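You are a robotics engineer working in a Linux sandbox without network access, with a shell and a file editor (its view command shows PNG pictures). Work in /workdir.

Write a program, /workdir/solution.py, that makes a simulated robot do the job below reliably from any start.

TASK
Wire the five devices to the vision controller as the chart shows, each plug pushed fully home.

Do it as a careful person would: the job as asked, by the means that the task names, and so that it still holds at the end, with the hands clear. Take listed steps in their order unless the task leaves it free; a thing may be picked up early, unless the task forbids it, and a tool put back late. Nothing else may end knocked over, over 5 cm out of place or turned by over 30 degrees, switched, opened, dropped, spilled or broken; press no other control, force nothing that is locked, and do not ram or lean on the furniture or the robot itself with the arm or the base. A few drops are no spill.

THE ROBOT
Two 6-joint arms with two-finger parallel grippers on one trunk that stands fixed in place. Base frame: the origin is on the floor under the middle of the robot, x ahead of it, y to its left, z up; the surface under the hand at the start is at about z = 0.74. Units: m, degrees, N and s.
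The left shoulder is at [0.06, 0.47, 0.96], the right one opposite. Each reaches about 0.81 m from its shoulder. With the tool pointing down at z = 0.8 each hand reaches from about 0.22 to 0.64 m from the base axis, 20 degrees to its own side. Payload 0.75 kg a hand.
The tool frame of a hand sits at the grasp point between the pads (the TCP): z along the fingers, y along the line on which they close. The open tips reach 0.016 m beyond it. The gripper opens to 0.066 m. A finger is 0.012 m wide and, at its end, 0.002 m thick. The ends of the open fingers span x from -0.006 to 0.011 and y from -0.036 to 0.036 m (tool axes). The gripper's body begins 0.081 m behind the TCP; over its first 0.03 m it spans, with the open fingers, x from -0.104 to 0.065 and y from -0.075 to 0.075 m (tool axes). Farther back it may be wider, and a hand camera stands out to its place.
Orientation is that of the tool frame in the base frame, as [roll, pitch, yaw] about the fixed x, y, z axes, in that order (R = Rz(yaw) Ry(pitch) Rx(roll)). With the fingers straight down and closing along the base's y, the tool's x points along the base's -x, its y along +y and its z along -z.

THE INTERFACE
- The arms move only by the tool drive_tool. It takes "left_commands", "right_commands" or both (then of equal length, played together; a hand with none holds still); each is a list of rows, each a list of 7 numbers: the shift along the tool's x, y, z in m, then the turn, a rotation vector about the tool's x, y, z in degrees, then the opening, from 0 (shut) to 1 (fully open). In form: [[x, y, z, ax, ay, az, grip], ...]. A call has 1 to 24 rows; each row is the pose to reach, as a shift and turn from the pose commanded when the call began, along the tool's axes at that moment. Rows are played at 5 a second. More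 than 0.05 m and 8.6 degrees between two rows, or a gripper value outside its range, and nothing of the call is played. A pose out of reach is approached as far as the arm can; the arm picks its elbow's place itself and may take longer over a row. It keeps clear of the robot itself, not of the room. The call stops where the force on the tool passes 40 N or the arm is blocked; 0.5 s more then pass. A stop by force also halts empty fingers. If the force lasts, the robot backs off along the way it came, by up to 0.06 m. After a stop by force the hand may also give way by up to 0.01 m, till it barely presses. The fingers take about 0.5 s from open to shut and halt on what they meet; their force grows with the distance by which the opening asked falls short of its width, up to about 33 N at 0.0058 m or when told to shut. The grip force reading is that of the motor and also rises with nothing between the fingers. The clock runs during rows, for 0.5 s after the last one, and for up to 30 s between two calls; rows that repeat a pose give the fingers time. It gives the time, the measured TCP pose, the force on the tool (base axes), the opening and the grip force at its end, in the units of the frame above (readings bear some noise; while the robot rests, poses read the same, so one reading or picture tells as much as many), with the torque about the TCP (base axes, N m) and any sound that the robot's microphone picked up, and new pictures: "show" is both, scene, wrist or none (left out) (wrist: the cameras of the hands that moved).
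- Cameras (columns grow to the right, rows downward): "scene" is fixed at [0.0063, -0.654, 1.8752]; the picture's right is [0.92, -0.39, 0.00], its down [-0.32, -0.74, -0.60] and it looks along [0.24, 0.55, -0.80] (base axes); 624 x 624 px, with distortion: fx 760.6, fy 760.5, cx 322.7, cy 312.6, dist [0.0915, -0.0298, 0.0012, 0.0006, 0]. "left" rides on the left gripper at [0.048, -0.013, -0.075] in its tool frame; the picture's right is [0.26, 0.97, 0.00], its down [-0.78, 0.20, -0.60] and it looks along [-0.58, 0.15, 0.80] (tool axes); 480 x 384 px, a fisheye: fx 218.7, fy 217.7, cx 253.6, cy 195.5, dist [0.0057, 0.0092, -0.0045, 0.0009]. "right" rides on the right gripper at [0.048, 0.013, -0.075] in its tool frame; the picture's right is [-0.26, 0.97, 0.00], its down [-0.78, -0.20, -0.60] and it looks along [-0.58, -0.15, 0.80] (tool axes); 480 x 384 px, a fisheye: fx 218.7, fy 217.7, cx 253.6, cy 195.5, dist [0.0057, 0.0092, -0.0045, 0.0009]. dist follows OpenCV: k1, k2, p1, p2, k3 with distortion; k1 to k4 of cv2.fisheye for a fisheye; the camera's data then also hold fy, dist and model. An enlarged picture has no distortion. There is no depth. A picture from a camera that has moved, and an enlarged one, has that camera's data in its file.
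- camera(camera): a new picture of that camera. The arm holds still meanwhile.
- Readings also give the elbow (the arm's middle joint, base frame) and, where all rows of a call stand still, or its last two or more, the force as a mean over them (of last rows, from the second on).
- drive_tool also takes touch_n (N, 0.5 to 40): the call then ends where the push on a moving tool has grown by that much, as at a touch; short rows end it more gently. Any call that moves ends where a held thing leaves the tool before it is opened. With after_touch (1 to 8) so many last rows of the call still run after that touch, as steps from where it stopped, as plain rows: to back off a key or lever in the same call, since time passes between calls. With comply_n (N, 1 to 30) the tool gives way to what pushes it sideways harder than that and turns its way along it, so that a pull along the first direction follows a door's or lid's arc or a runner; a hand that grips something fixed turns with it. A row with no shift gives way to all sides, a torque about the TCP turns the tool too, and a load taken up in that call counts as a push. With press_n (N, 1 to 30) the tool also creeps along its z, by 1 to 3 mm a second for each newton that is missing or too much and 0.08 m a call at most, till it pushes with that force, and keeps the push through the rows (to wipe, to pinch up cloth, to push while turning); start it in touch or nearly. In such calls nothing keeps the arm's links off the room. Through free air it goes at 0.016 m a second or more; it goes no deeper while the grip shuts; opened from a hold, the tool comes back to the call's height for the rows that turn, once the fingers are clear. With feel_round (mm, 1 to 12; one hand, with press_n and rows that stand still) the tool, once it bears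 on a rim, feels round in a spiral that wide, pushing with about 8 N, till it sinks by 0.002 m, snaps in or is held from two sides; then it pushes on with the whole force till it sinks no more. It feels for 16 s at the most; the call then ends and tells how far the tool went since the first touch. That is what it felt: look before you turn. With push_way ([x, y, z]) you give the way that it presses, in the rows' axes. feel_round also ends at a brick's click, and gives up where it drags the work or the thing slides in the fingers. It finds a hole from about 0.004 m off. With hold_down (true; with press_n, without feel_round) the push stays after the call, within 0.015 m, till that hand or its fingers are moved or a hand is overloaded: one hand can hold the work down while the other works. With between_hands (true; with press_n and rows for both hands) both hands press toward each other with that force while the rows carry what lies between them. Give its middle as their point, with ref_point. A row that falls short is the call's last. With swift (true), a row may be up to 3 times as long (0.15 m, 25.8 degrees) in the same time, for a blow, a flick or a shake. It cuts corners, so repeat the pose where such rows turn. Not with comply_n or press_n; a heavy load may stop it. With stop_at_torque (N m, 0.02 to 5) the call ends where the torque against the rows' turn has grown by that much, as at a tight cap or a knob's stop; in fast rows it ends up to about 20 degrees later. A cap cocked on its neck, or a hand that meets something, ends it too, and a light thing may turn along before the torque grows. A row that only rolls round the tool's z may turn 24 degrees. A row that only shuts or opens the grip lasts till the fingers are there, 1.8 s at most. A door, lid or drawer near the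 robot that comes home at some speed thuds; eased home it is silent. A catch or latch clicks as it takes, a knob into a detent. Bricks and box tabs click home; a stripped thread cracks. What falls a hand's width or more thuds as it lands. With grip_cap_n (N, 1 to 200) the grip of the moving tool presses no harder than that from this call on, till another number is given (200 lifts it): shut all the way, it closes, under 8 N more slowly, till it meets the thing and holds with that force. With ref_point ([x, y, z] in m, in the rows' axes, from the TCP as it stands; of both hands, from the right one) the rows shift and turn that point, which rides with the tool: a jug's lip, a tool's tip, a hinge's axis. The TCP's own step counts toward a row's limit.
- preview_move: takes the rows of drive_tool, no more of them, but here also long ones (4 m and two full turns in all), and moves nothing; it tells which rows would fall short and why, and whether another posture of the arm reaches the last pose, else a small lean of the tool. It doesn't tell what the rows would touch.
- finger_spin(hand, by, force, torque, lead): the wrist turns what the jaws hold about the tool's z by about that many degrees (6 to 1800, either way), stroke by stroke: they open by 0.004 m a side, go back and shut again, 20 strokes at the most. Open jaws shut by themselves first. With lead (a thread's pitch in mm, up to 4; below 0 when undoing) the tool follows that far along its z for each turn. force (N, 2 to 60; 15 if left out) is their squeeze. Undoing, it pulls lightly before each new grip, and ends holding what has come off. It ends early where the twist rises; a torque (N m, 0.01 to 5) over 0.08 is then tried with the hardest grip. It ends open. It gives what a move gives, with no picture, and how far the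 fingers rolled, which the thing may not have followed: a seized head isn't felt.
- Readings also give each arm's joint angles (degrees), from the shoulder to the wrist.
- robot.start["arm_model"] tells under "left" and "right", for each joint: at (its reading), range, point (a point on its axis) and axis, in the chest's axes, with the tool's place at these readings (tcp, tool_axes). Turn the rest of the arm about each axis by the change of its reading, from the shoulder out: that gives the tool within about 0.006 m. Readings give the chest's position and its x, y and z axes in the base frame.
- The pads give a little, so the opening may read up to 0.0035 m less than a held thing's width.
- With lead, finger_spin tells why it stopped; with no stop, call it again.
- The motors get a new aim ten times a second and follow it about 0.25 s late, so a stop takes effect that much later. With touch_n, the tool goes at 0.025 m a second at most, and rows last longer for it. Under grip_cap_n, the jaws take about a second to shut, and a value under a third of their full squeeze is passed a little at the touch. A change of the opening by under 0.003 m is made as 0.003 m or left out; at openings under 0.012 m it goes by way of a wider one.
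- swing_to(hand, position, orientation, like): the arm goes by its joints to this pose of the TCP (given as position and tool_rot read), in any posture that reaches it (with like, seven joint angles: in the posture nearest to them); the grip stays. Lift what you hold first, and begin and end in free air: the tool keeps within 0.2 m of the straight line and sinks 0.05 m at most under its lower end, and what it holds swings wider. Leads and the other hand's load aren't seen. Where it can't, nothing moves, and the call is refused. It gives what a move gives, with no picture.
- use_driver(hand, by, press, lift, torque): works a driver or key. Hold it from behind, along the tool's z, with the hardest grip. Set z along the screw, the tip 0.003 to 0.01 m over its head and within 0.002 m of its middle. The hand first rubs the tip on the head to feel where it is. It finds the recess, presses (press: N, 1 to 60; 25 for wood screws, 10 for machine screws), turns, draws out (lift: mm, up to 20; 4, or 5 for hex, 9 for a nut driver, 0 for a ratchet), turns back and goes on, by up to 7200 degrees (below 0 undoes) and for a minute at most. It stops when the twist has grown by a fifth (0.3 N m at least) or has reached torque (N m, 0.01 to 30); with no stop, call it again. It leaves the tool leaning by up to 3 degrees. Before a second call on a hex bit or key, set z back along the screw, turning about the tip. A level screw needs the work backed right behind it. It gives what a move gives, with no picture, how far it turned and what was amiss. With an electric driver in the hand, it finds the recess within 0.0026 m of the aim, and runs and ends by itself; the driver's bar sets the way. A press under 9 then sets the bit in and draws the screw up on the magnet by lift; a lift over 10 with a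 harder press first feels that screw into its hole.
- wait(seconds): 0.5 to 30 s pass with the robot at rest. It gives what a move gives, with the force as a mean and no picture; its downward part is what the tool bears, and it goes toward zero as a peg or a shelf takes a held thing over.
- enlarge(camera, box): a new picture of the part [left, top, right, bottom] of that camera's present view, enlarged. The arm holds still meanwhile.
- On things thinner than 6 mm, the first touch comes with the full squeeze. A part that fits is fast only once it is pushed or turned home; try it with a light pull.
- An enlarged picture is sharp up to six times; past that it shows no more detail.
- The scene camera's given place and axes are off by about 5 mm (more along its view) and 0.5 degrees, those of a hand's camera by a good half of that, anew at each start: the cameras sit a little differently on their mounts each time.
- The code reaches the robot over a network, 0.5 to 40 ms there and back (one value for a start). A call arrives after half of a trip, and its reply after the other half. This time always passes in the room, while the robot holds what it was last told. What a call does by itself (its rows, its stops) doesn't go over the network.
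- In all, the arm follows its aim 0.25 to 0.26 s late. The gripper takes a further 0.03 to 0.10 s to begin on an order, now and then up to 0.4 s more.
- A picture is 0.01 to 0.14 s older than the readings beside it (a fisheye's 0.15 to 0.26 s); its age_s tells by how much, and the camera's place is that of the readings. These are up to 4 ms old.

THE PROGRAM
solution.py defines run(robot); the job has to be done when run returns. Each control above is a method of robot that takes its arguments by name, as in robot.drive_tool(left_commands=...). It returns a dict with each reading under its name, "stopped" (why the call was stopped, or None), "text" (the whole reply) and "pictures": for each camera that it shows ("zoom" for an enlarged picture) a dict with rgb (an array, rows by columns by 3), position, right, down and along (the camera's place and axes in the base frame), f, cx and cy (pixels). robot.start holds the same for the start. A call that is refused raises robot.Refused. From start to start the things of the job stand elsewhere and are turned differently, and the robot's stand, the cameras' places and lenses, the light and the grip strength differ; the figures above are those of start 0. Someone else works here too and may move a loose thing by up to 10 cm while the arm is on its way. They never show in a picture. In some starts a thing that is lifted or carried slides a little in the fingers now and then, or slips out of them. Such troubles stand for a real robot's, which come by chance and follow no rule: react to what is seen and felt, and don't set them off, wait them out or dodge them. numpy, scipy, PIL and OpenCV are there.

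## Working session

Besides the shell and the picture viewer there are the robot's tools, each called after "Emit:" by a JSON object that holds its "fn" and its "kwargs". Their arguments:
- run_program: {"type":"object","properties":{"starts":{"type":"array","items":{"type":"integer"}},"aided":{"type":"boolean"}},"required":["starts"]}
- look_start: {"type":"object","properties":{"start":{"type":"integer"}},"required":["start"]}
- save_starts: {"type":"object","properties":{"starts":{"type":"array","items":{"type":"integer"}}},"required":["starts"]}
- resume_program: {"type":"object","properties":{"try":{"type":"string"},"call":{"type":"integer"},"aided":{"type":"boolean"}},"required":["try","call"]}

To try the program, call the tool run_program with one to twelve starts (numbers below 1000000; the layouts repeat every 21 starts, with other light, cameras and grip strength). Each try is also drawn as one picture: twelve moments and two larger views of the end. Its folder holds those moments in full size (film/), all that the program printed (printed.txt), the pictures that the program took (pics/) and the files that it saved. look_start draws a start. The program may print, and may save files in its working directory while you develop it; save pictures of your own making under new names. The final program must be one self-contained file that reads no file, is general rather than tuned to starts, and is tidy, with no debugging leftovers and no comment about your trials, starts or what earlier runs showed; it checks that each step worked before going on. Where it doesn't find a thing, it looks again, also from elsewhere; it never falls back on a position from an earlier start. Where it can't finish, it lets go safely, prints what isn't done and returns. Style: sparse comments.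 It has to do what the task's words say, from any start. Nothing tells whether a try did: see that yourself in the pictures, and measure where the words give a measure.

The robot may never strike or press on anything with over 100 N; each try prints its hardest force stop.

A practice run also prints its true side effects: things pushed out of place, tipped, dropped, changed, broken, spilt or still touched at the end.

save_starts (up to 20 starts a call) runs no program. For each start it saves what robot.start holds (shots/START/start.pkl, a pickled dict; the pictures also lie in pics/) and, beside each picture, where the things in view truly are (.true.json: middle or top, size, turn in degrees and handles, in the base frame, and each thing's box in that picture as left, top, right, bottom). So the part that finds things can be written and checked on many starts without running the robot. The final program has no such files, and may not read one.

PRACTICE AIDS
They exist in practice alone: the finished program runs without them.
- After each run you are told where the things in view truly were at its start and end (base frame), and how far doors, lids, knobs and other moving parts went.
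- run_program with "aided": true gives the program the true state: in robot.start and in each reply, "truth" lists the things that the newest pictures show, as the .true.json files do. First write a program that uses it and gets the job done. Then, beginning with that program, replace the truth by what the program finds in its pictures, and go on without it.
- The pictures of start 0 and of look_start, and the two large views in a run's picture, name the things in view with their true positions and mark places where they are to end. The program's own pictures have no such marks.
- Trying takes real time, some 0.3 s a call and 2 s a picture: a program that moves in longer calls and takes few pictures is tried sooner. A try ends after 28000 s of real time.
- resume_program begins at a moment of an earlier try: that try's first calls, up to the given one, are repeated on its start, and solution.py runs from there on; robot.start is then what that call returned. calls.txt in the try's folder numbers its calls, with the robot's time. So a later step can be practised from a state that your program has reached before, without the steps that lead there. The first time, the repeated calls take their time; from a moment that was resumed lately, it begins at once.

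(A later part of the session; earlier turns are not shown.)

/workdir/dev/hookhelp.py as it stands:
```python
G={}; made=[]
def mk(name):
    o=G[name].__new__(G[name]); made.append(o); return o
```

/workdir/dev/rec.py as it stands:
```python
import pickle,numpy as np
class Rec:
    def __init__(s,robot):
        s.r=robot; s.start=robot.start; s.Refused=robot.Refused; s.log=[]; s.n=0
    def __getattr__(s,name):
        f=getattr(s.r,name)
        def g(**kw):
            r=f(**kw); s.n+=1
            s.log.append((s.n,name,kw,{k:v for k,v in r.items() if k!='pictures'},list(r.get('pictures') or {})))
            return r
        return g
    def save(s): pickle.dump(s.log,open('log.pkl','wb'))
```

```bash
cd /workdir && ls && wc -l src/*.py dev/sol.py && cat dev/brief.py
```

```text
build.py
dev
pics
runs
shots
solution.py
src
start0
view
   152 src/10_geometry.py
    24 src/20_glyphs.py
   160 src/21_face.py
   192 src/30_plugs.py
    50 src/40_space.py
   178 src/50_arm.py
   168 src/60_cell.py
   151 src/65_table.py
   377 src/70_plugging.py
   345 src/80_job.py
  1867 dev/sol.py
  3664 total
# brief.py run [from [to]] : one line per step
import sys,glob,re
for d in sorted(glob.glob(f'/workdir/runs/{sys.argv[1]}*')):
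    a=int(sys.argv[2]) if len(sys.argv)>2 else 0; b=int(sys.argv[3]) if len(sys.argv)>3 else 1e9
    out=d.split('/')[-1]
    for l in open(d+'/log.txt'):
        p=l.split()
        if not p or not p[0].isdigit() or not a<=int(p[0])<=b: continue
        t=p[1]; l=re.sub(r'(-?\d{2,})\.\d+',r'\1',l.strip()).replace('.0 ',' ').replace('.0]',']').replace(' 0 0 ',' ')
        r=l.split(None,2)[2] if len(p)>2 else ''
        if t in('PLUG','MOVE','NO','END','SEATED'): out+='\n'+l
        elif t in('HEARD','STOP','grip'): out+=' |'+r[:8]
        elif t in('ROLLED','cannot','missed','REFUSED','blocked','lost','felt'): out+=' |'+t
        elif t=='gap' and (float(p[3])<0.7 or abs(float(p[4][1:]))>1.2): out+=' |gap %s %s'%(p[3],p[4][1:])
    print(out)
```

```bash
cd /workdir && cat src/80_job.py
```

```text
# ---------------------------------------------------------------- plugging in

# newtons, and degrees by which the plug is rocked
PUSHES = ((6, 0), (10, 0), (13, 0), (16, 0), (19, 0), (22, 0), (22, 1.5), (22, -1.5), (25, 0), (25, 2), (25, -2), (28, 0))


class Plugging(Bench):

    def align(self, arm, kind, held, y, belief):
        """Looks between the fingers: corrects the arm's pose by the lettering and the plug's by its outline."""
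        pic = arm.look((place(self.rig, [0, y, 0.016]) + place(arm.pose @ held, kind.middle)) / 2, 140)
        guess = inv(self.rig) @ arm.camera
        if belief is None:
            prior = spread(0.003, 0.5 * DEG)
        else:
            step = inv(guess) @ belief[0]
            drift = 0.2 * MM + 0.015 * np.linalg.norm(step[:3, 3])
            prior = np.linalg.inv(adjoint(step) @ np.linalg.inv(belief[1]) @ adjoint(step).T + np.linalg.inv(spread(drift, 0.1 * DEG)))
        camera, info, good = fit_face([pic], guess, prior, (0.006, 0.002, 0.0012))
        before = arm.pose @ held @ shift(kind.tip)  #D
        arm.fix = self.rig @ camera @ inv(arm.mount) @ inv(arm.model(arm.q))
        log('face', len(good), (arm.pose @ held @ shift(kind.tip) - before)[:3, 3] * 1000)  #D
        return self.refit(arm, pic, kind, held), (camera, prior + info)

    def refit(self, arm, pic, kind, held):
        """The plug's pose in the fingers, or None where they have lost it."""
        if arm.width < kind.height - 0.004:
            return None
        fits = [fit_plug(arm, pic, kind, arm.pose @ held, spread((0.002, 0.0005, 0.0015), np.array([2, 4, 1]) * DEG), (12, 8, 5, 3, 3))]
        if fits[0][1] < 0.7:
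            fits += [fit_plug(arm, pic, kind, arm.pose @ held @ shift(x) @ turn(1, a * DEG),
                              spread((0.004, 0.0007, 0.003), np.array([3, 10, 2]) * DEG), (24, 16, 8, 5, 3, 3))
                     for x in (-0.003, 0.003) for a in (-10, 10)]
        P, share = max(fits, key=lambda f: f[1])
        show_plug(arm, pic, kind, P)  #D
        log('held', share, inv(held) @ inv(arm.pose) @ P)  #D
        return inv(arm.pose) @ P if share > 0.4 else held

    def at(self, kind, held, y, roll, depth, up=0.0):
        """The tool's pose with the held plug's tip that deep in the socket at y."""
        return self.socket(y) @ shift(depth - kind.tip, 0, up) @ turn(0, roll) @ inv(held)

    def tip(self, arm, kind, held, y):
        """Where the held plug's tip is in the frame of the socket at y."""
        return place(inv(self.socket(y)) @ arm.pose @ held, [kind.tip, 0, 0])

    def push(self, arm, T, nose, newtons, way=None):
        """Heads for T, ready to bear that force on the nose along the sockets' axis; the waist gives 6.3 N m at most."""
        q = arm.posture(T)
        if q is None:
            return False
        along, across = self.rig[:3, 0] @ jacobian(arm.hand, q, nose), self.rig[:3, 1] @ jacobian(arm.hand, q, nose)
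        sideways = (np.clip(newtons * along[0], -6.3, 6.3) - newtons * along[0]) / across[0]
        return arm.follow([q], step=0.012, torque=newtons * along + sideways * across, way=way, learn=0)

    def press_home(self, arm, kind, held, y, roll, way=None, most=28):
        """Pushes a plug that has entered its socket harder and harder until it snaps in."""
        heard, nose = len(self.heard), place(held, [kind.tip / 2, 0, 0])
        for newtons, rock in PUSHES:
            depth = min(self.tip(arm, kind, held, y)[0] + 0.004, kind.tip + MM)
            T = self.socket(y) @ turn(2, rock * DEG) @ inv(self.socket(y)) @ self.at(kind, held, y, roll, depth)
            moved = self.push(arm, T, nose, newtons, way)
            log('push', newtons, lie(inv(self.socket(y)) @ arm.pose @ held @ shift(kind.tip)), arm.force)  #D
            astray = np.linalg.norm(self.tip(arm, kind, held, y)[1:]) > 0.004
            if not moved or astray or 'snap' in self.heard[heard:] or newtons >= most or np.linalg.norm(arm.force) > 37:
                break
        self.push(arm, arm.pose, nose, 5)
        log('relax', self.tip(arm, kind, held, y) * 1000, arm.force)  #D
        return 'snap' in self.heard[heard:]

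    def insert(self, arm, kind, held, y, roll):
        """Plugs the held plug into the socket at y; returns whether it is home, and the grip on it if not."""
        def at(depth, up=0.0):
            return self.at(kind, held, y, roll, depth, up)

        def tip():
            return self.tip(arm, kind, held, y)

        def state(tag): log(tag, lie(inv(self.socket(y)) @ arm.pose @ held @ shift(kind.tip)), 'F', arm.force, 'w', arm.width * 1000)  #D
        self.travel(arm, at(-0.035, 0.02), step=0.025)
        held, belief = self.align(arm, kind, held, y, None)
        for attempt in range(4):
            if held is None or not self.reaches(arm, at(kind.tip), kind.width, 0):
                break
            arm.anchor()
            arm.move(at(-0.014, 0.001), step=0.012)
            state('near')  #D
            held, belief = self.align(arm, kind, held, y, belief)
            if held is None:
                break
            way = arm.run_up(at(-0.013), at(-0.005))
            state('at')  #D
            held, belief = self.align(arm, kind, held, y, belief)
            if held is None:
                break
            for _ in range(4):
                if np.linalg.norm(tip()[1:]) > 0.45 * MM:
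                    way = arm.run_up(at(-0.011), at(-0.003))
                    state('at')  #D
            heard = len(self.heard)
            for depth, newtons in ((0.001, 0), (0.003, 2), (0.005, 4)):
                if tip()[0] < 0.0025:
                    self.push(arm, at(depth), place(held, [kind.tip, 0, 0]), newtons, way)
                    state('touch')  #D
            if tip()[0] < 0.002 and np.linalg.norm(tip()[1:]) < 0.003:
                self.call('drive_tool', **{arm.hand + '_commands': [[0] * 7] * 2}, press_n=8, feel_round=3, push_way=held[:3, 0].tolist())
                state('felt')  #D
                arm.drift()
                arm.command = frame(None, 0.003 * self.rig[:3, 0]) @ arm.command
                arm.anchor()
                state('anchored')  #D
            snapped = 'snap' in self.heard[heard:]
            if snapped or tip()[0] > 0.002 and np.linalg.norm(tip()[1:]) < 0.004:
                snapped |= self.press_home(arm, kind, held, y, roll, way, 6 if snapped else 28)
            if snapped:
                return True, held
            self.align(arm, kind, held, y, belief)  #D
            state('missed')  #D
            arm.move(frame(None, -self.rig[:3, 0] * (max(0, tip()[0]) + 0.004)) @ arm.pose, at(-0.02, 0.002), step=0.008, learn=0)
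        return False, held

    def gap(self, arm, kind, y):
        """How far a picture shows the plug standing out of the socket at y; None where it shows no plug there."""
        arm.fix = np.eye(4)
        pic = arm.look(place(self.rig, [-0.01, y, 0.003]), 170)
        camera, _, good = fit_face([pic], inv(self.rig) @ arm.camera, spread(0.004, 0.7 * DEG), (0.009, 0.003, 0.0012))
        arm.fix = self.rig @ camera @ inv(arm.mount) @ inv(arm.model(arm.q))
        fits = []
        for out, yaw in ((0, 0), (0, 8), (0, -8), (kind.tip / 2, 0), (kind.tip / 2, 8), (kind.tip / 2, -8)):
            if not fits or max(share for _, share in fits) < 0.8:
                fits.append(fit_plug(arm, pic, kind, self.socket(y) @ turn(2, yaw * DEG) @ shift(-out),
                                     spread((0.004, 0.0007, 0.0007), np.array([3, 4, 5]) * DEG)))
        P, share = max(fits, key=lambda f: f[1])
        show_plug(arm, pic, kind, P)  #D
        log('gap', len(good), share, lie(inv(self.socket(y)) @ P))  #D
        return -(inv(self.socket(y)) @ P)[0, 3] if share > 0.45 and len(good) > 2 else None

    def grips(self, kind, y):
        """The ways to serve the socket at y, best first: (cost, arm, pitch, roll about the plug)."""
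        grips = []
        for arm in self.arms.values():
            lever = abs(self.socket(y)[1, 3] - shoulder(arm.hand)[1])
            for pitch in np.arange(15, 41, 5) * DEG:
                for roll in np.array([0, -15, -30] if kind.round else [0]) * DEG * SIDE[arm.hand]:
                    poses = [self.socket(y) @ shift(x, 0, z) @ turn(0, roll) @ grasp(kind, pitch) for x, z in ((0.003, 0), (-0.05, 0.02))]
                    if all(self.reaches(arm, T, kind.width + SPARE) for T in poses):
                        cost = sum(strain(arm.posture(T)) for T in poses) + abs(pitch / DEG - 28) / 15 + abs(roll) * 2 + 5 * lever
                        grips.append((cost, arm, pitch, roll))
        return sorted(grips, key=lambda g: g[0])

    def confirm(self, arm, kind, y, pitch, roll, slack):
        """From just above a plug in its socket: sees that it is home, and pushes it home if it isn't."""
        G, gap = turn(0, roll) @ grasp(kind, pitch), None
        for attempt in range(4):
            gap = self.gap(arm, kind, y)
            if attempt == 3 or gap is not None and gap < slack + 0.25 * MM * attempt:
                break
            if gap is None:
                arm.move(self.socket(y) @ shift(-0.02 - 0.008 * attempt, 0.004 * (-1) ** attempt, 0.045) @ G, opening=0.045)
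                continue
            P = self.socket(y) @ shift(-gap)
            arm.move(shift(z=0.018) @ P @ G, step=0.015, opening=kind.width + SPARE)
            arm.move(P @ G, step=0.008)
            held = squared(inv(arm.pose) @ P @ turn(0, roll))
            arm.grip(0, rows=3)
            self.press_home(arm, kind, held, y, roll, most=13 + 3 * attempt if gap < 0.002 else 28)
            self.let_go(arm, kind)
        return gap is not None and gap < 0.002

    def revisit(self, y):
        """Looks at a plug that was home and forgets it where it has come out."""
        kind = self.seated.pop(y)
        _, arm, pitch, roll = self.grips(kind, y)[0]
        arm.fix = np.eye(4)
        self.travel(arm, self.socket(y) @ shift(-0.01, 0, 0.04) @ turn(0, roll) @ grasp(kind, pitch), kind.width + SPARE)
        if self.confirm(arm, kind, y, pitch, roll, 0.6 * MM):
            self.seated[y] = kind


# ---------------------------------------------------------------- the job

ORDER = ('white', 'red', 'blue', 'yellow', 'green')


class Errand:
    """A loose end, the socket that it is for, the ways to serve that socket and the cost of doing it first."""

    def __init__(self, job, end, other):
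        self.end, self.other, self.cost = end, other, 0.0
        sockets = job.free_sockets(end.kind)
        self.y = min(sockets, key=abs)
        if other:
            # The left end goes to the left socket, or the lead would twist; the near socket comes first, to drag it least.
            self.y = max(sockets) if end.offside(other, end.plug[:3, 3]) > 0 else min(sockets)
            self.cost = 4 * (not other.seen) + min(5, 25 * max(0, np.linalg.norm((job.socket(self.y) - other.plug)[:2, 3]) - 0.3))
        self.grips = job.grips(end.kind, self.y)
        self.handles = sorted(job.handles(end), key=lambda h: h[0])


class Job(Plugging):

    def free_sockets(self, kind):
        return [y for y in (DEVICES[kind.device], PORTS[kind.device]) if y not in self.seated]

    def direct(self, errand):
        """The grasps that serve both to pick a plug up and to plug it in: (cost, action, its arguments)."""
        for cost, handle in errand.handles:
            if handle.shape is not CORD and handle.clear and 0.015 < handle.back < 0.022 and not handle.covered():
                cost += errand.cost + 3 * (handle.lift > 0) - errand.grips[0][0]
                option = self.easiest(handle, [(cost + c + abs(lean) * 6, arm, pitch, lean, roll) for c, arm, pitch, roll in errand.grips[:10]
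                                               for lean in handle.leans() if abs(lean) < (25 if handle.shape.round else 15) * DEG])
                if option:
                    yield option[0], self.plug_in, errand, handle, *option[1:]

    def indirect(self, errand, limit):
        """The grasps with which to move an end to a better place, as far as they cost less than the limit."""
        tried = 0
        for cost, handle in errand.handles:
            cost += errand.cost + 2.5 + 0.3 * self.steps[handle.end.kind.colour]
            if tried >= 6 or cost + 1 > limit:
                break
            liked = 25 * DEG if handle.shape is not CORD and not handle.lift else 10 * DEG
            pitches = np.array([30, 20, 10, 0] + [-10, -20] * (not handle.lift)) * DEG
            for arm in self.arms.values():
                option = self.easiest(handle, [(cost + 2 * abs(p - liked * (abs(a) < 15 * DEG)) + 4 * abs(a), arm, p, a)
                                               for p in pitches for a in handle.leans()])
                if option and option[0] < limit:
                    tried += 1
                    total, _, pitch, lean = option
                    held = inv(handle.tool(pitch, lean * (handle.shape is CORD)))
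                    price, T = self.resting_place(arm, handle, held, errand.grips, errand.other)
                    log('option', arm.hand, errand.y, total, price, handle.back, handle.along)  #D
                    if T is not None and total + price < limit:
                        limit = total + price
                        yield limit, self.relocate, errand, handle, arm, pitch, lean, T @ held

    def put_back(self, errand, handle, arm, held, upright):
        """Lays down a plug that can't go in as it is held, with its cord stretched if it lay on its side."""
        arm.fix = np.eye(4)
        T = self.resting_place(arm, handle, held, errand.grips, errand.other, not upright)[1]
        T = handle.at @ inv(held) if T is None else T
        self.lay(arm, handle.shape, T if upright else self.rolled_over(arm, handle.shape, held, T))

    def plug_in(self, errand, handle, arm, pitch, lean, roll):
        kind, y = handle.shape, errand.y
        log('PLUG', kind.colour, arm.hand, y, lie(handle.at)[[0, 1, 5]], (handle.back, handle.lift), np.array([pitch, lean, roll]) / DEG)  #D
        taken = self.pick(arm, handle, pitch, lean)
        if taken is None:
            return False
        _, held, upright = taken
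        arm.move(above(arm.pose, 0.035), step=0.012, hold=0, learn=0)
        home, held = self.insert(arm, kind, held, y, roll) if upright else (False, held)
        if held is not None and not home:
            self.put_back(errand, handle, arm, held, upright)
            return False
        self.let_go(arm, kind)
        if home and self.confirm(arm, kind, y, pitch, roll, 1.3 * MM):
            self.seated[y], self.steps[kind.colour] = kind, 0
        return y in self.seated

    def relocate(self, errand, handle, arm, pitch, lean, F):
        log('MOVE', handle.end.kind.colour, arm.hand, errand.y, lie(handle.at)[[0, 1, 5]], ('tow' if handle.tows() else 'cord') + ' %.3f' % handle.along if handle.shape is CORD else (round(handle.back, 3), handle.lift), np.array([pitch, lean]) / DEG, 'to', lie(F)[[0, 1, 5]])  #D
        taken = self.pick(arm, handle, pitch, lean)
        if taken is None:
            return False
        seen, held, upright = taken
        if seen.covered() and not handle.tows():
            out = frame(None, -0.04 * handle.forward() * seen.at[:3, 0] + [0, 0, 0.01]) @ arm.pose
            if self.reaches(arm, out, handle.shape.width):
                arm.move(above(arm.pose, 0.008), out, step=0.012, hold=0, learn=0)
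        arm.move(above(arm.pose, 0.035), step=0.012, hold=0, learn=0)
        T = F @ (handle.tool(pitch, lean) if handle.shape is CORD else inv(held))
        if upright and self.reaches(arm, shift(z=0.005) @ T, handle.shape.width + SPARE, 0):
            self.lay(arm, handle.shape, T)
        else:
            self.put_back(errand, handle, arm, held, upright)
        return upright

    def step(self, kind):
        """One move toward this lead's plugs being home."""
        ends = self.loose_ends(kind)
        errands = [Errand(self, end, next((e for e in ends if e is not end), None)) for end in ends]
        errands = sorted((errand for errand in errands if errand.grips), key=lambda e: e.cost)
        plans = [plan for errand in errands for plan in self.direct(errand)]
        for errand in errands:
            plans += self.indirect(errand, min([plan[0] for plan in plans] + [100]))
        log('errands', *[(e.y, round(float(e.cost), 1)) for e in errands], *['%.1f' % p[0] + p[1].__name__[0] for p in plans])  #D
        if not plans: log('NO PLAN')  #D
        if plans:
            _, action, errand, handle, *how = min(plans, key=lambda plan: plan[0])
            if not action(errand, handle, *how):
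                self.failed.append((handle.style, handle.point))

    def stand_down(self):
        """Lays down whatever a hand still holds and raises both hands."""
        for arm in self.arms.values():
            if arm.opening == 0 and arm.width > 0.002:
                x, _, z = place(arm.pose, PAD)
                back = shift(min(0, self.rig[0, 3] - 0.1 - x)) @ arm.pose
                arm.move(back, shift(z=TABLE + 0.01 - z) @ back, step=0.012, learn=0)
                arm.grip(arm.width + SPARE, rows=2)
            self.park(arm)

    def check_all(self):
        self.heard = ''
        for y in sorted(self.seated):
            self.revisit(y)

    def work(self):
        checked = False
        for _ in range(120):
            pending = [KINDS[c] for c in ORDER if self.free_sockets(KINDS[c]) and self.steps[c] < 18]
            if 'pop' in self.heard or not pending and not checked:
                self.check_all()
                checked = True
            elif pending:
                kind, checked = min(pending, key=lambda k: self.steps[k.colour] // 9), False
                checkpoint(self, kind.colour)  #D
                self.steps[kind.colour] += 1
                try:
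                    self.step(kind)
                except self.robot.Refused as refusal:
                    print('Refused:', refusal)
                    self.stand_down()
            else:
                break

    def undone(self):
        return [f'{kind.colour} lead to the {name} {kind.device} socket' for kind in KINDS.values()
                for name, sockets in (("device's", DEVICES), ("controller's", PORTS)) if sockets[kind.device] not in self.seated]


def run(robot):
    job = Job(robot)
    try:
        if job.set_up():
            job.work()
    finally:
        job.stand_down()
        print('Not done: ' + '; '.join(job.undone()) if job.undone() else 'All ten plugs are home.')
        log('SEATED', len(job.seated), job.steps)  #D
        checkpoint(job, 'end')  #D
        show_table(job, job.overlook(0.17), [])  #D
```

```bash
cd /workdir && cat src/70_plugging.py
```

```text
# ---------------------------------------------------------------- finding, picking and laying plugs

HOVER = 0.05
SPARE = 0.009
LIFT = 0.004


def grasp(shape, pitch, lean=0.0, back=0.016):
    """The tool's pose in the frame of a plug or a cord that lies on the table."""
    T = shift(-back) @ tool_axes(pitch, 0, lean) @ frame(None, -PAD)
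    lowest = place(T, np.concatenate(fingers(shape.width + SPARE)))[:, 2].min()
    return shift(z=max(0, 0.5 * MM - shape.height / 2 - lowest)) @ T


def above(T, height):
    """The tool raised in the plane of its pads."""
    y = T[:3, 1]
    return frame(None, height * unit([0, 0, 1] - y[2] * y)) @ T


def strain(q):
    return 10.0 if ease(q) <= 0 else 2 * np.exp(-ease(q) / (8 * DEG))


def squared(held):
    """The pose that the closing pads give a plug: midway between them and square to them."""
    x = unit(held[:3, 0] * [1, 0, 1])
    y = np.array([0, np.sign(held[1, 1]), 0])
    return frame(np.c_[x, y, np.cross(x, y)], held[:3, 3] * [1, 0, 1])


def about(kind, R):
    return frame(None, kind.middle) @ R @ frame(None, -kind.middle)


def flat(P, kind):
    return level(P @ frame(None, kind.middle)) @ frame(None, -kind.middle)


def roll_of(P):
    return np.arctan2(P[2, 1], P[2, 2])


def fit_plug(arm, pic, kind, P, prior, reaches=(16, 8, 5, 3, 3)):
    """A plug's pose from its outline, and the share of the outline that was seen."""
    T, _, share = fit_outline(pic, inv(arm.camera) @ P, prior, plug_outline(pic, kind, arm.finger_covers(pic)),
                              lambda v: likeness(v, kind.colour, arm.wood), reaches)
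    return arm.camera @ T, share


def fit_lying(arm, pic, kind, P):
    """The same for a plug on the table, which its cord may have rolled or tilted."""
    def fit(roll, tilt, slack):
        guess = shift(z=0.012 * np.sin(tilt) + np.sin(roll) ** 2 * (kind.width - kind.height) / 2) @ P
        Q, share = fit_plug(arm, pic, kind, guess @ about(kind, turn(1, tilt) @ turn(0, roll)),
                            spread(0.004, np.array([slack, slack, 8]) * DEG), (16, 10, 6, 4, 3, 3))
        return Q, share - 0.02 * (roll != 0) - 0.02 * (tilt != 0)

    fits = [fit(roll * DEG, 0, 7) for roll in ([0] if kind.round else [0, 90])]
    if max(share for _, share in fits) < 0.85:
        rolls = [0] if kind.round else [0, 30, -30, 60, -60, 90]
        fits += [fit(roll * DEG, tilt * DEG, 15) for roll in rolls for tilt in (0, 18)]
    Q, share = max(fits, key=lambda f: f[1])
    show_plug(arm, pic, kind, Q)  #D
    log('lying', [round(float(f[1]), 2) for f in fits[:2]], share, lie(Q))  #D
    return Q, share


class Handle:
    """A place to take a loose end by: its plug, `back` behind the front and `lift` higher than usual, or its cord."""

    def __init__(self, end, at, shape, back=0.0, lift=0.0, along=0.0):
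        self.end, self.at, self.shape, self.back, self.lift, self.along = end, at, shape, back, lift, along
        self.point, self.style = place(at, [-back, 0, 0]), (shape, lift)

    def tool(self, pitch, lean):
        return shift(z=self.lift) @ grasp(self.shape, pitch, lean, self.back)

    def leans(self):
        """The sideways leans at which both fingers still get down beside it."""
        depth = self.shape.height - self.lift - (0.0015 if self.shape.round else 0.0055)
        most = 40 * DEG if self.shape is CORD else np.arcsin(depth / (self.shape.width + SPARE))
        return [a for a in np.array([0, 10, -10, 20, -20, 30, -30, 38, -38]) * DEG if abs(a) <= most]

    def share(self, low, high, half, z):
        return self.end.clutter(place(self.at, table_grid((low, -half), (high, half + 1e-4), half / 8, z - self.at[2, 3])))

    def hindrance(self, heights):
        """The share of the fingers' way down that other leads take up, which may hang at these heights."""
        low, high, half = -self.back - 0.008, -self.back + 0.008, self.shape.width / 2
        levels = [(half - MM, TABLE + self.shape.height)] + [(half + 0.007, z) for z in heights]
        if self.lift:
            return max(self.share(low, high, *level) for level in levels)
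        strand = any(abs(i * CORD_STEP - self.along) > 0.03 and np.linalg.norm((F[:3, 3] - self.point)[:2]) < half + 0.011
                     for i, F in enumerate(self.end.cord))
        return max(0.15 * strand, *(self.share(low, high, *level) for level in levels + [(half + 0.007, CORD_Z)]))

    def covered(self):
        """Whether something lies across the plug ahead of the fingers."""
        return self.shape is CORD or self.share(-self.back, self.shape.tip, 0.004, TABLE + self.shape.height) > 0.06

    def tows(self):
        """Whether the plug trails over the table instead of coming up with the hand."""
        return self.along > 0.06 or not self.end.seen

    def forward(self):
        """1 where the handle's x points to the plug, else -1."""
        return np.sign(self.at[:3, 0] @ self.end.cord[int(self.along / CORD_STEP)][:3, 0]) if self.shape is CORD else 1


class Bench(Cell):
    """The loose ends on the table."""

    def __init__(self, robot):
        super().__init__(robot)
        self.failed, self.steps, self.rolls = [], dict.fromkeys(KINDS, 0), 0

    def seats(self, kind):
        return [self.socket(y) for y, k in self.seated.items() if k is kind]

    def overlook(self, y, opening=0.0):
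        for arm in self.arms.values():
            self.park(arm)
            if opening:
                arm.grip(opening, rows=2)
        return [View(arm, arm.look([0.33, y * SIDE[arm.hand], TABLE], (210, 180)), self.rig) for arm in self.arms.values()]

    def loose_ends(self, kind):
        """Looks over the table for the ends of this lead that aren't plugged in."""
        seats, views, found = self.seats(kind), [], []
        for y, opening in ((0.17, 0), (0.42, 0.066)):
            for view in self.overlook(y, opening):
                views.append(view)
                found += [(score - 0.3 * abs(P[1, 3] - view.eye[1]), P, view) for score, P in view.plugs(kind, seats)]
            found = distinct(found, kind)[:2 - len(seats)]
            if sum(f[0] > 0.6 for f in found) == 2 - len(seats):
                break
        ends = [End(kind, sorted(views, key=lambda v: v is not view), P) for _, P, view in found]
        if len(ends) + len(seats) < 2:
            ends += self.hidden_end(kind, views, [end.plug for end in ends] + seats)
        show_table(self, views, ends)  #D
        log('ends', kind.colour, *['%.2f' % f[0] for f in found], *[(e.seen, fmt(lie(e.plug)[[0, 1, 5]]), len(e.cord)) for e in ends])  #D
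        return ends

    def hidden_end(self, kind, views, plugs):
        """Follows the cord from a known plug, or else from where it shows best, to where it goes out of sight."""
        if plugs:
            boot = place(plugs[0], [-kind.length - 0.006, 0, 0])
            views = sorted(views, key=lambda v: abs(v.eye[1] - boot[1]))
            starts = [(views[0].ground(views[0].pixels(boot), CORD_Z), heading(plugs[0]) + np.pi)]
        else:
            grid = table_grid((0.2, -0.6), (self.rig[0, 3] - 0.02, 0.6), 2 * MM, CORD_Z)
            seen = cv2.blur(look_up(views, [view.colours[kind.colour] for view in views], grid), (3, 3))
            starts = [(grid[np.unravel_index(seen.argmax(), seen.shape)], a) for a in np.arange(6) * 60 * DEG]
        cord = max((trace(views, kind.colour, *start, kind.reach, 0.05) for start in starts), key=len)
        cord = [F @ turn(2, np.pi) for F in cord[::-1]]
        return [End(kind, views, cord[0], cord)] if len(cord) > 12 else []

    def handles(self, end):
        """The places by which this end can be taken, each with a cost."""
        kind, handles = end.kind, []
        if end.seen:
            handles += [(cost, Handle(end, level(end.plug), kind, back * MM, lift))
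                        for cost, back, lift in ((0, 16, 0), (0.6, 21, 0), (1, 11, 0), (1.5, 16, LIFT), (2, 23, LIFT), (2, 9, LIFT))]
        for i in range(3, min(len(end.cord), 70), 2):
            handles += [(3 + 0.12 * i + k / 3, Handle(end, end.cord[i] @ turn(2, k * np.pi), CORD, along=i * CORD_STEP)) for k in (0, 1)]
        costs = []
        for cost, handle in handles:
            hindrance = self.hindrance(handle)
            misses = [np.linalg.norm(handle.point - point) for style, point in self.failed if style == handle.style]
            handle.clear = hindrance < 0.06 + self.daring(kind)
            cost += 40 * hindrance + 2 * (not handle.clear) + sum(4 * (d < 0.007) + 1.0 * (d < 0.02) for d in misses)
            costs.append((cost, handle))
        return costs

    def hindrance(self, handle):
        """How much is in the fingers' way, counting cords that hang down from their sockets."""
        x, y, _ = place(inv(self.rig), handle.point)
        hanging = 0.045 * ramp(x, -0.19, -0.06) * any(abs(y - seat) < 0.03 - 0.5 * x for seat in self.seated)
        return handle.hindrance(TABLE + np.arange(0.012, hanging, 0.008))

    def daring(self, kind):
        """The longer a lead has resisted, the more may be in the way."""
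        return 0.015 * max(0, self.steps[kind.colour] - 5)

    def is_free(self, handle):
        log('hindrance', handle.back, self.hindrance(handle))  #D
        return self.hindrance(handle) < 0.08 + self.daring(handle.end.kind)

    def can_pick(self, arm, T, width):
        return all(self.reaches(arm, above(T, z), width + SPARE) for z in (0, HOVER))

    def easiest(self, handle, choices):
        """Of these choices (cost, arm, pitch, lean, ...), the cheapest with which the handle can be reached."""
        options = []
        for cost, arm, pitch, lean, *rest in choices:
            T = handle.at @ handle.tool(pitch, lean)
            q = arm.posture(T)
            if ease(q) > 0:
                options.append((cost + strain(q), T, arm, pitch, lean, *rest))
        options.sort(key=lambda o: o[0])
        return next(((o[0], *o[2:]) for o in options if self.can_pick(o[2], o[1], handle.shape.width)), None)

    def find_plug(self, arm, view, handle):
        """The handle as it shows from just above, if the plug is still there and clear."""
        kind, P = handle.end.kind, handle.at
        middle = place(P, kind.middle)[:2]
        found = [Q for _, Q in view.plugs(kind, self.seats(kind), middle - 0.035, middle + 0.035)
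                 if apart(P, Q, kind) < 0.025 and abs(wrap(heading(Q) - heading(P))) < 35 * DEG]
        P, share = fit_lying(arm, view.pic, kind, (found + [P])[0])
        if share < (0.35 if found else 0.6):
            log('gone')  #D
            return None
        end = End(kind, [view], P)
        for back in (handle.back, 0.016, 0.021):
            seen = Handle(end, flat(P, kind), kind, back, handle.lift)
            if self.is_free(seen):
                return seen
        log('blocked')  #D
        show('blocked', view.pic, mask=end.images[0])  #D
        return None

    def find_cord(self, views, handle):
        """The handle as it shows from two places just above, if the cord is still there and clear."""
        kind, across = handle.end.kind, np.arange(-4, 4.1, 0.5) * MM
        profile = np.where(np.abs(across) < CORD_RADIUS, 1 / 9, -0.5 / 8)
        line = np.stack(np.meshgrid(np.arange(-10, 11, 5) * MM, across, 0.0, indexing='ij'), -1).reshape(-1, 3)
        ys, zs = np.meshgrid(np.arange(-20, 20.1, 0.5) * MM, np.arange(-6, 40) * MM)
        spots, best = np.c_[0 * ys.ravel(), ys.ravel(), zs.ravel()], (0.3, None)
        for yaw in np.arange(-40, 41, 5) * DEG:
            X = place(handle.at, spots[:, None] + place(turn(2, yaw), line))
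            score = sum(view.read(view.colours[kind.colour], X).reshape(len(spots), 5, -1).mean(1) @ profile for view in views) / 2
            score -= 10 * np.abs(spots[:, 1]) + 3 * np.abs(spots[:, 2]) + 0.2 * abs(yaw)
            if score.max() > best[0] and score.max() > 0.45:
                best = score.max(), handle.at @ frame(None, spots[score.argmax()]) @ turn(2, yaw)
        F = best[1]
        if F is None:
            log('gone')  #D
            show('nocord', views[0].pic)  #D
            return None
        log('cord', best[0], lie(inv(handle.at) @ F))  #D
        show('cord', views[0].pic, (views[0].back @ F, [CORD.body]))  #D
        piece = [F @ shift(x) for x in np.arange(-3, 4) * CORD_STEP]
        seen = Handle(End(kind, views[:1], F @ shift(0.2), piece), F, CORD, along=0.015)
        if not self.is_free(seen): log('blocked')  #D
        return seen if self.is_free(seen) else None

    def inspect(self, arm, handle, pitch, lean):
        """Goes to just above the handle and finds it again."""
        T, opening = above(handle.at @ handle.tool(pitch, lean), HOVER), handle.shape.width + SPARE
        if not any(self.travel(arm, T, opening, step=0.048) for _ in range(2)):
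            return None
        view = View(arm, arm.look(handle.point, 160), self.rig)
        if handle.shape is not CORD:
            return self.find_plug(arm, view, handle)
        for aside in np.array([0.028, -0.028, 0.018, -0.018]) * -SIDE[arm.hand]:
            if self.reaches(arm, T @ shift(0, aside), opening):
                arm.move(T @ shift(0, aside))
                break
        return self.find_cord([view, View(arm, arm.look(handle.point, 160), self.rig)], handle)

    def pick(self, arm, handle, pitch, lean):
        """Takes hold of the handle; returns it as found, its frame in the tool and whether it is upright, or None."""
        seen, shape = self.inspect(arm, handle, pitch, lean), handle.shape
        if seen is None:
            return None
        F, G, roll = seen.at, seen.tool(pitch, lean), 0.0
        if not self.reaches(arm, shift(z=max(0, (handle.at - F)[2, 3])) @ F @ G, shape.width + SPARE, -0.002):
            log('cannot reach')  #D
            return None
        arm.move(above(F @ G, 0.016), step=0.02)
        P, sink = F, SPARE / 2 * abs(np.sin(lean))
        if shape is CORD:
            G = shift(z=-2 * MM) @ G
        else:
            pic = arm.look(place(F, shape.middle), 120)
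            P, share = fit_lying(arm, pic, shape, F)
            keep('close', arm, pic, shape, P)  #D
            if share < 0.35:
                log('gone')  #D
                return None
            F, roll = flat(P, shape), roll_of(P)
        arm.move(F @ G, step=0.008, learn=0)
        log('down', lie(arm.pose)[:3] - lie(F @ G)[:3], arm.force)  #D
        if (arm.pose - F @ G)[2, 3] < 0.005 and arm.play([shift(z=-sink) @ arm.command] * 3, 0):
            log('grip', arm.width * 1000)  #D
            if shape.height - 0.0033 < arm.width < (shape.width + 0.002 if shape.round else np.hypot(shape.width, shape.height) - MM):
                upright = shape.round or abs(np.sin(roll)) < 0.5 and -0.003 < arm.width - shape.width < 0.001
                if not upright: log('ROLLED')  #D
                return seen, squared(inv(arm.pose) @ P @ turn(0, -roll)), upright
        show('badgrip', arm.look(handle.point, 120))  #D
        self.let_go(arm, shape)
        return None

    def let_go(self, arm, shape):
        arm.grip(max(arm.width, shape.width) + SPARE, rows=2)
        arm.move(above(arm.pose, 0.03) @ shift(z=-0.015), step=0.015, hold=0, learn=0)

    def spots(self, z):
        return table_grid((0.27, -0.48), (self.rig[0, 3] - 0.09, 0.561), 0.015, z).reshape(-1, 3)

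    def carried(self, handle):
        """Where a plug that comes up with the hand would stay put: (cost, its pose, the handle's)."""
        P, anchor = level(handle.end.plug), handle.end.behind(handle.along + 0.16)
        drawn, hold = P[:3, 3] - anchor, inv(P) @ handle.at
        for X in self.spots(P[2, 3]):
            way, far = X - anchor, np.linalg.norm(X - P[:3, 3])
            swing = wrap(np.arctan2(way[1], way[0]) - np.arctan2(drawn[1], drawn[0]))
            cost = 3 * far + 0.7 * abs(swing) + 15 * max(0, np.linalg.norm(drawn) - np.linalg.norm(way))
            for a in np.array([0, -20, 20] if far > 0.03 else []) * DEG:
                Z = frame(None, X) @ turn(2, heading(P) + swing + a)
                yield cost + 0.7 * abs(a), Z, Z @ hold

    def towed(self, handle):
        """The same for a plug that trails behind the hand."""
        end, back = handle.end, turn(2, np.pi * (handle.forward() < 0))
        trailing = handle.along + (0.036 if end.seen else max(0.08, end.kind.reach - len(end.cord) * CORD_STEP))
        for X in self.spots(CORD_Z):
            way = end.plug[:3, 3] - X
            if np.linalg.norm(way) > handle.along + 0.08:
                F = frame(None, X) @ turn(2, np.arctan2(way[1], way[0]))
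                Z = F @ shift(trailing)
                cost = 1 + 2 * np.linalg.norm(X - handle.point) + 12 * max(0, trailing + 0.04 - np.linalg.norm(way))
                yield cost + 15 * min(0.15, max(0, 0.26 - Z[0, 3])), Z, F @ back

    def resting_place(self, arm, handle, held, takers, other, stretch=False):
        """Where to lay a held end so that it lies free, on its side of the other end, for a hand that serves its socket."""
        end, kind = handle.end, handle.end.kind
        seats, side = [S[:3, 3] for S in self.seats(kind)], SIDE[takers[0][1].hand]
        tether = (kind.reach - 0.06 if end.seen else len(end.cord) * CORD_STEP - 0.02) - handle.along
        failed = np.array([point for _, point in self.failed] + [np.zeros(3)])
        places = []
        for cost, Z, F in self.towed(handle) if handle.tows() else self.carried(handle):
            X = Z[:3, 3]
            cost += (5 if handle.tows() else 20) * max(0, 0.08 - side * X[1])
            cost += 0.5 * min(4, np.sum(np.linalg.norm(failed - X, axis=1) < 0.06))
            if other and other.seen:
                cost += min(4, 60 * max(0, 0.03 - np.sign(end.offside(other, end.plug[:3, 3])) * end.offside(other, X)))
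                cost += 10 * max(0, np.linalg.norm(X - other.plug[:3, 3]) - 0.28)
            cost += sum(10 * stretch * max(0, tether - 0.1 - np.linalg.norm(X - S)) for S in seats)
            if all(np.linalg.norm(F[:3, 3] - S) < tether for S in seats):
                places.append((cost, Z, F @ inv(held)))
        best, footprint = (20, None), table_grid((-0.04, -0.02), (0.013, 0.0201), 0.002, 0)
        for cost, Z, T in sorted(places, key=lambda p: p[0]):
            if cost > best[0]:
                break
            cost += strain(arm.posture(T)) / 2
            if end.seen and cost < best[0]:
                cost += 30 * end.clutter(place(shift(z=CORD_Z - Z[2, 3]) @ Z, footprint), 0.03)
            for a in () if handle.tows() else (-15 * DEG, 15 * DEG):
                if cost < best[0]:
                    cost += min(strain(taker.posture(Z @ turn(2, a) @ grasp(kind, pitch))) for _, taker, pitch, _ in takers[:3]) / 3
            if cost < best[0] and self.can_pick(arm, T, handle.shape.width):
                best = cost, T
        return best

    def rolled_over(self, arm, kind, held, T):
        """The pose over T from which a plug on its side drops upright, one way round and the other in turn."""
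        self.rolls += 1
        for angle in np.array([55, 45, -55, -45, 35, -35]) * DEG * (-1) ** self.rolls:
            for z in (0.008, 0.016, 0.024):
                R = shift(z=z) @ T @ held @ turn(0, angle) @ inv(held)
                if self.can_pick(arm, R, kind.width):
                    log('rolling', angle / DEG, z)  #D
                    return R
        return shift(z=0.005) @ T

    def lay(self, arm, shape, T):
        """Lays what the hand holds down with the tool at T."""
        for _ in range(2):
            if arm.width > 0.001 and self.travel(arm, shift(z=0.025) @ T, step=0.025):
                arm.move(shift(z=MM) @ T, step=0.008, learn=0)
                break
        log('lay', lie(T), arm.width * 1000)  #D
        self.let_go(arm, shape)
```

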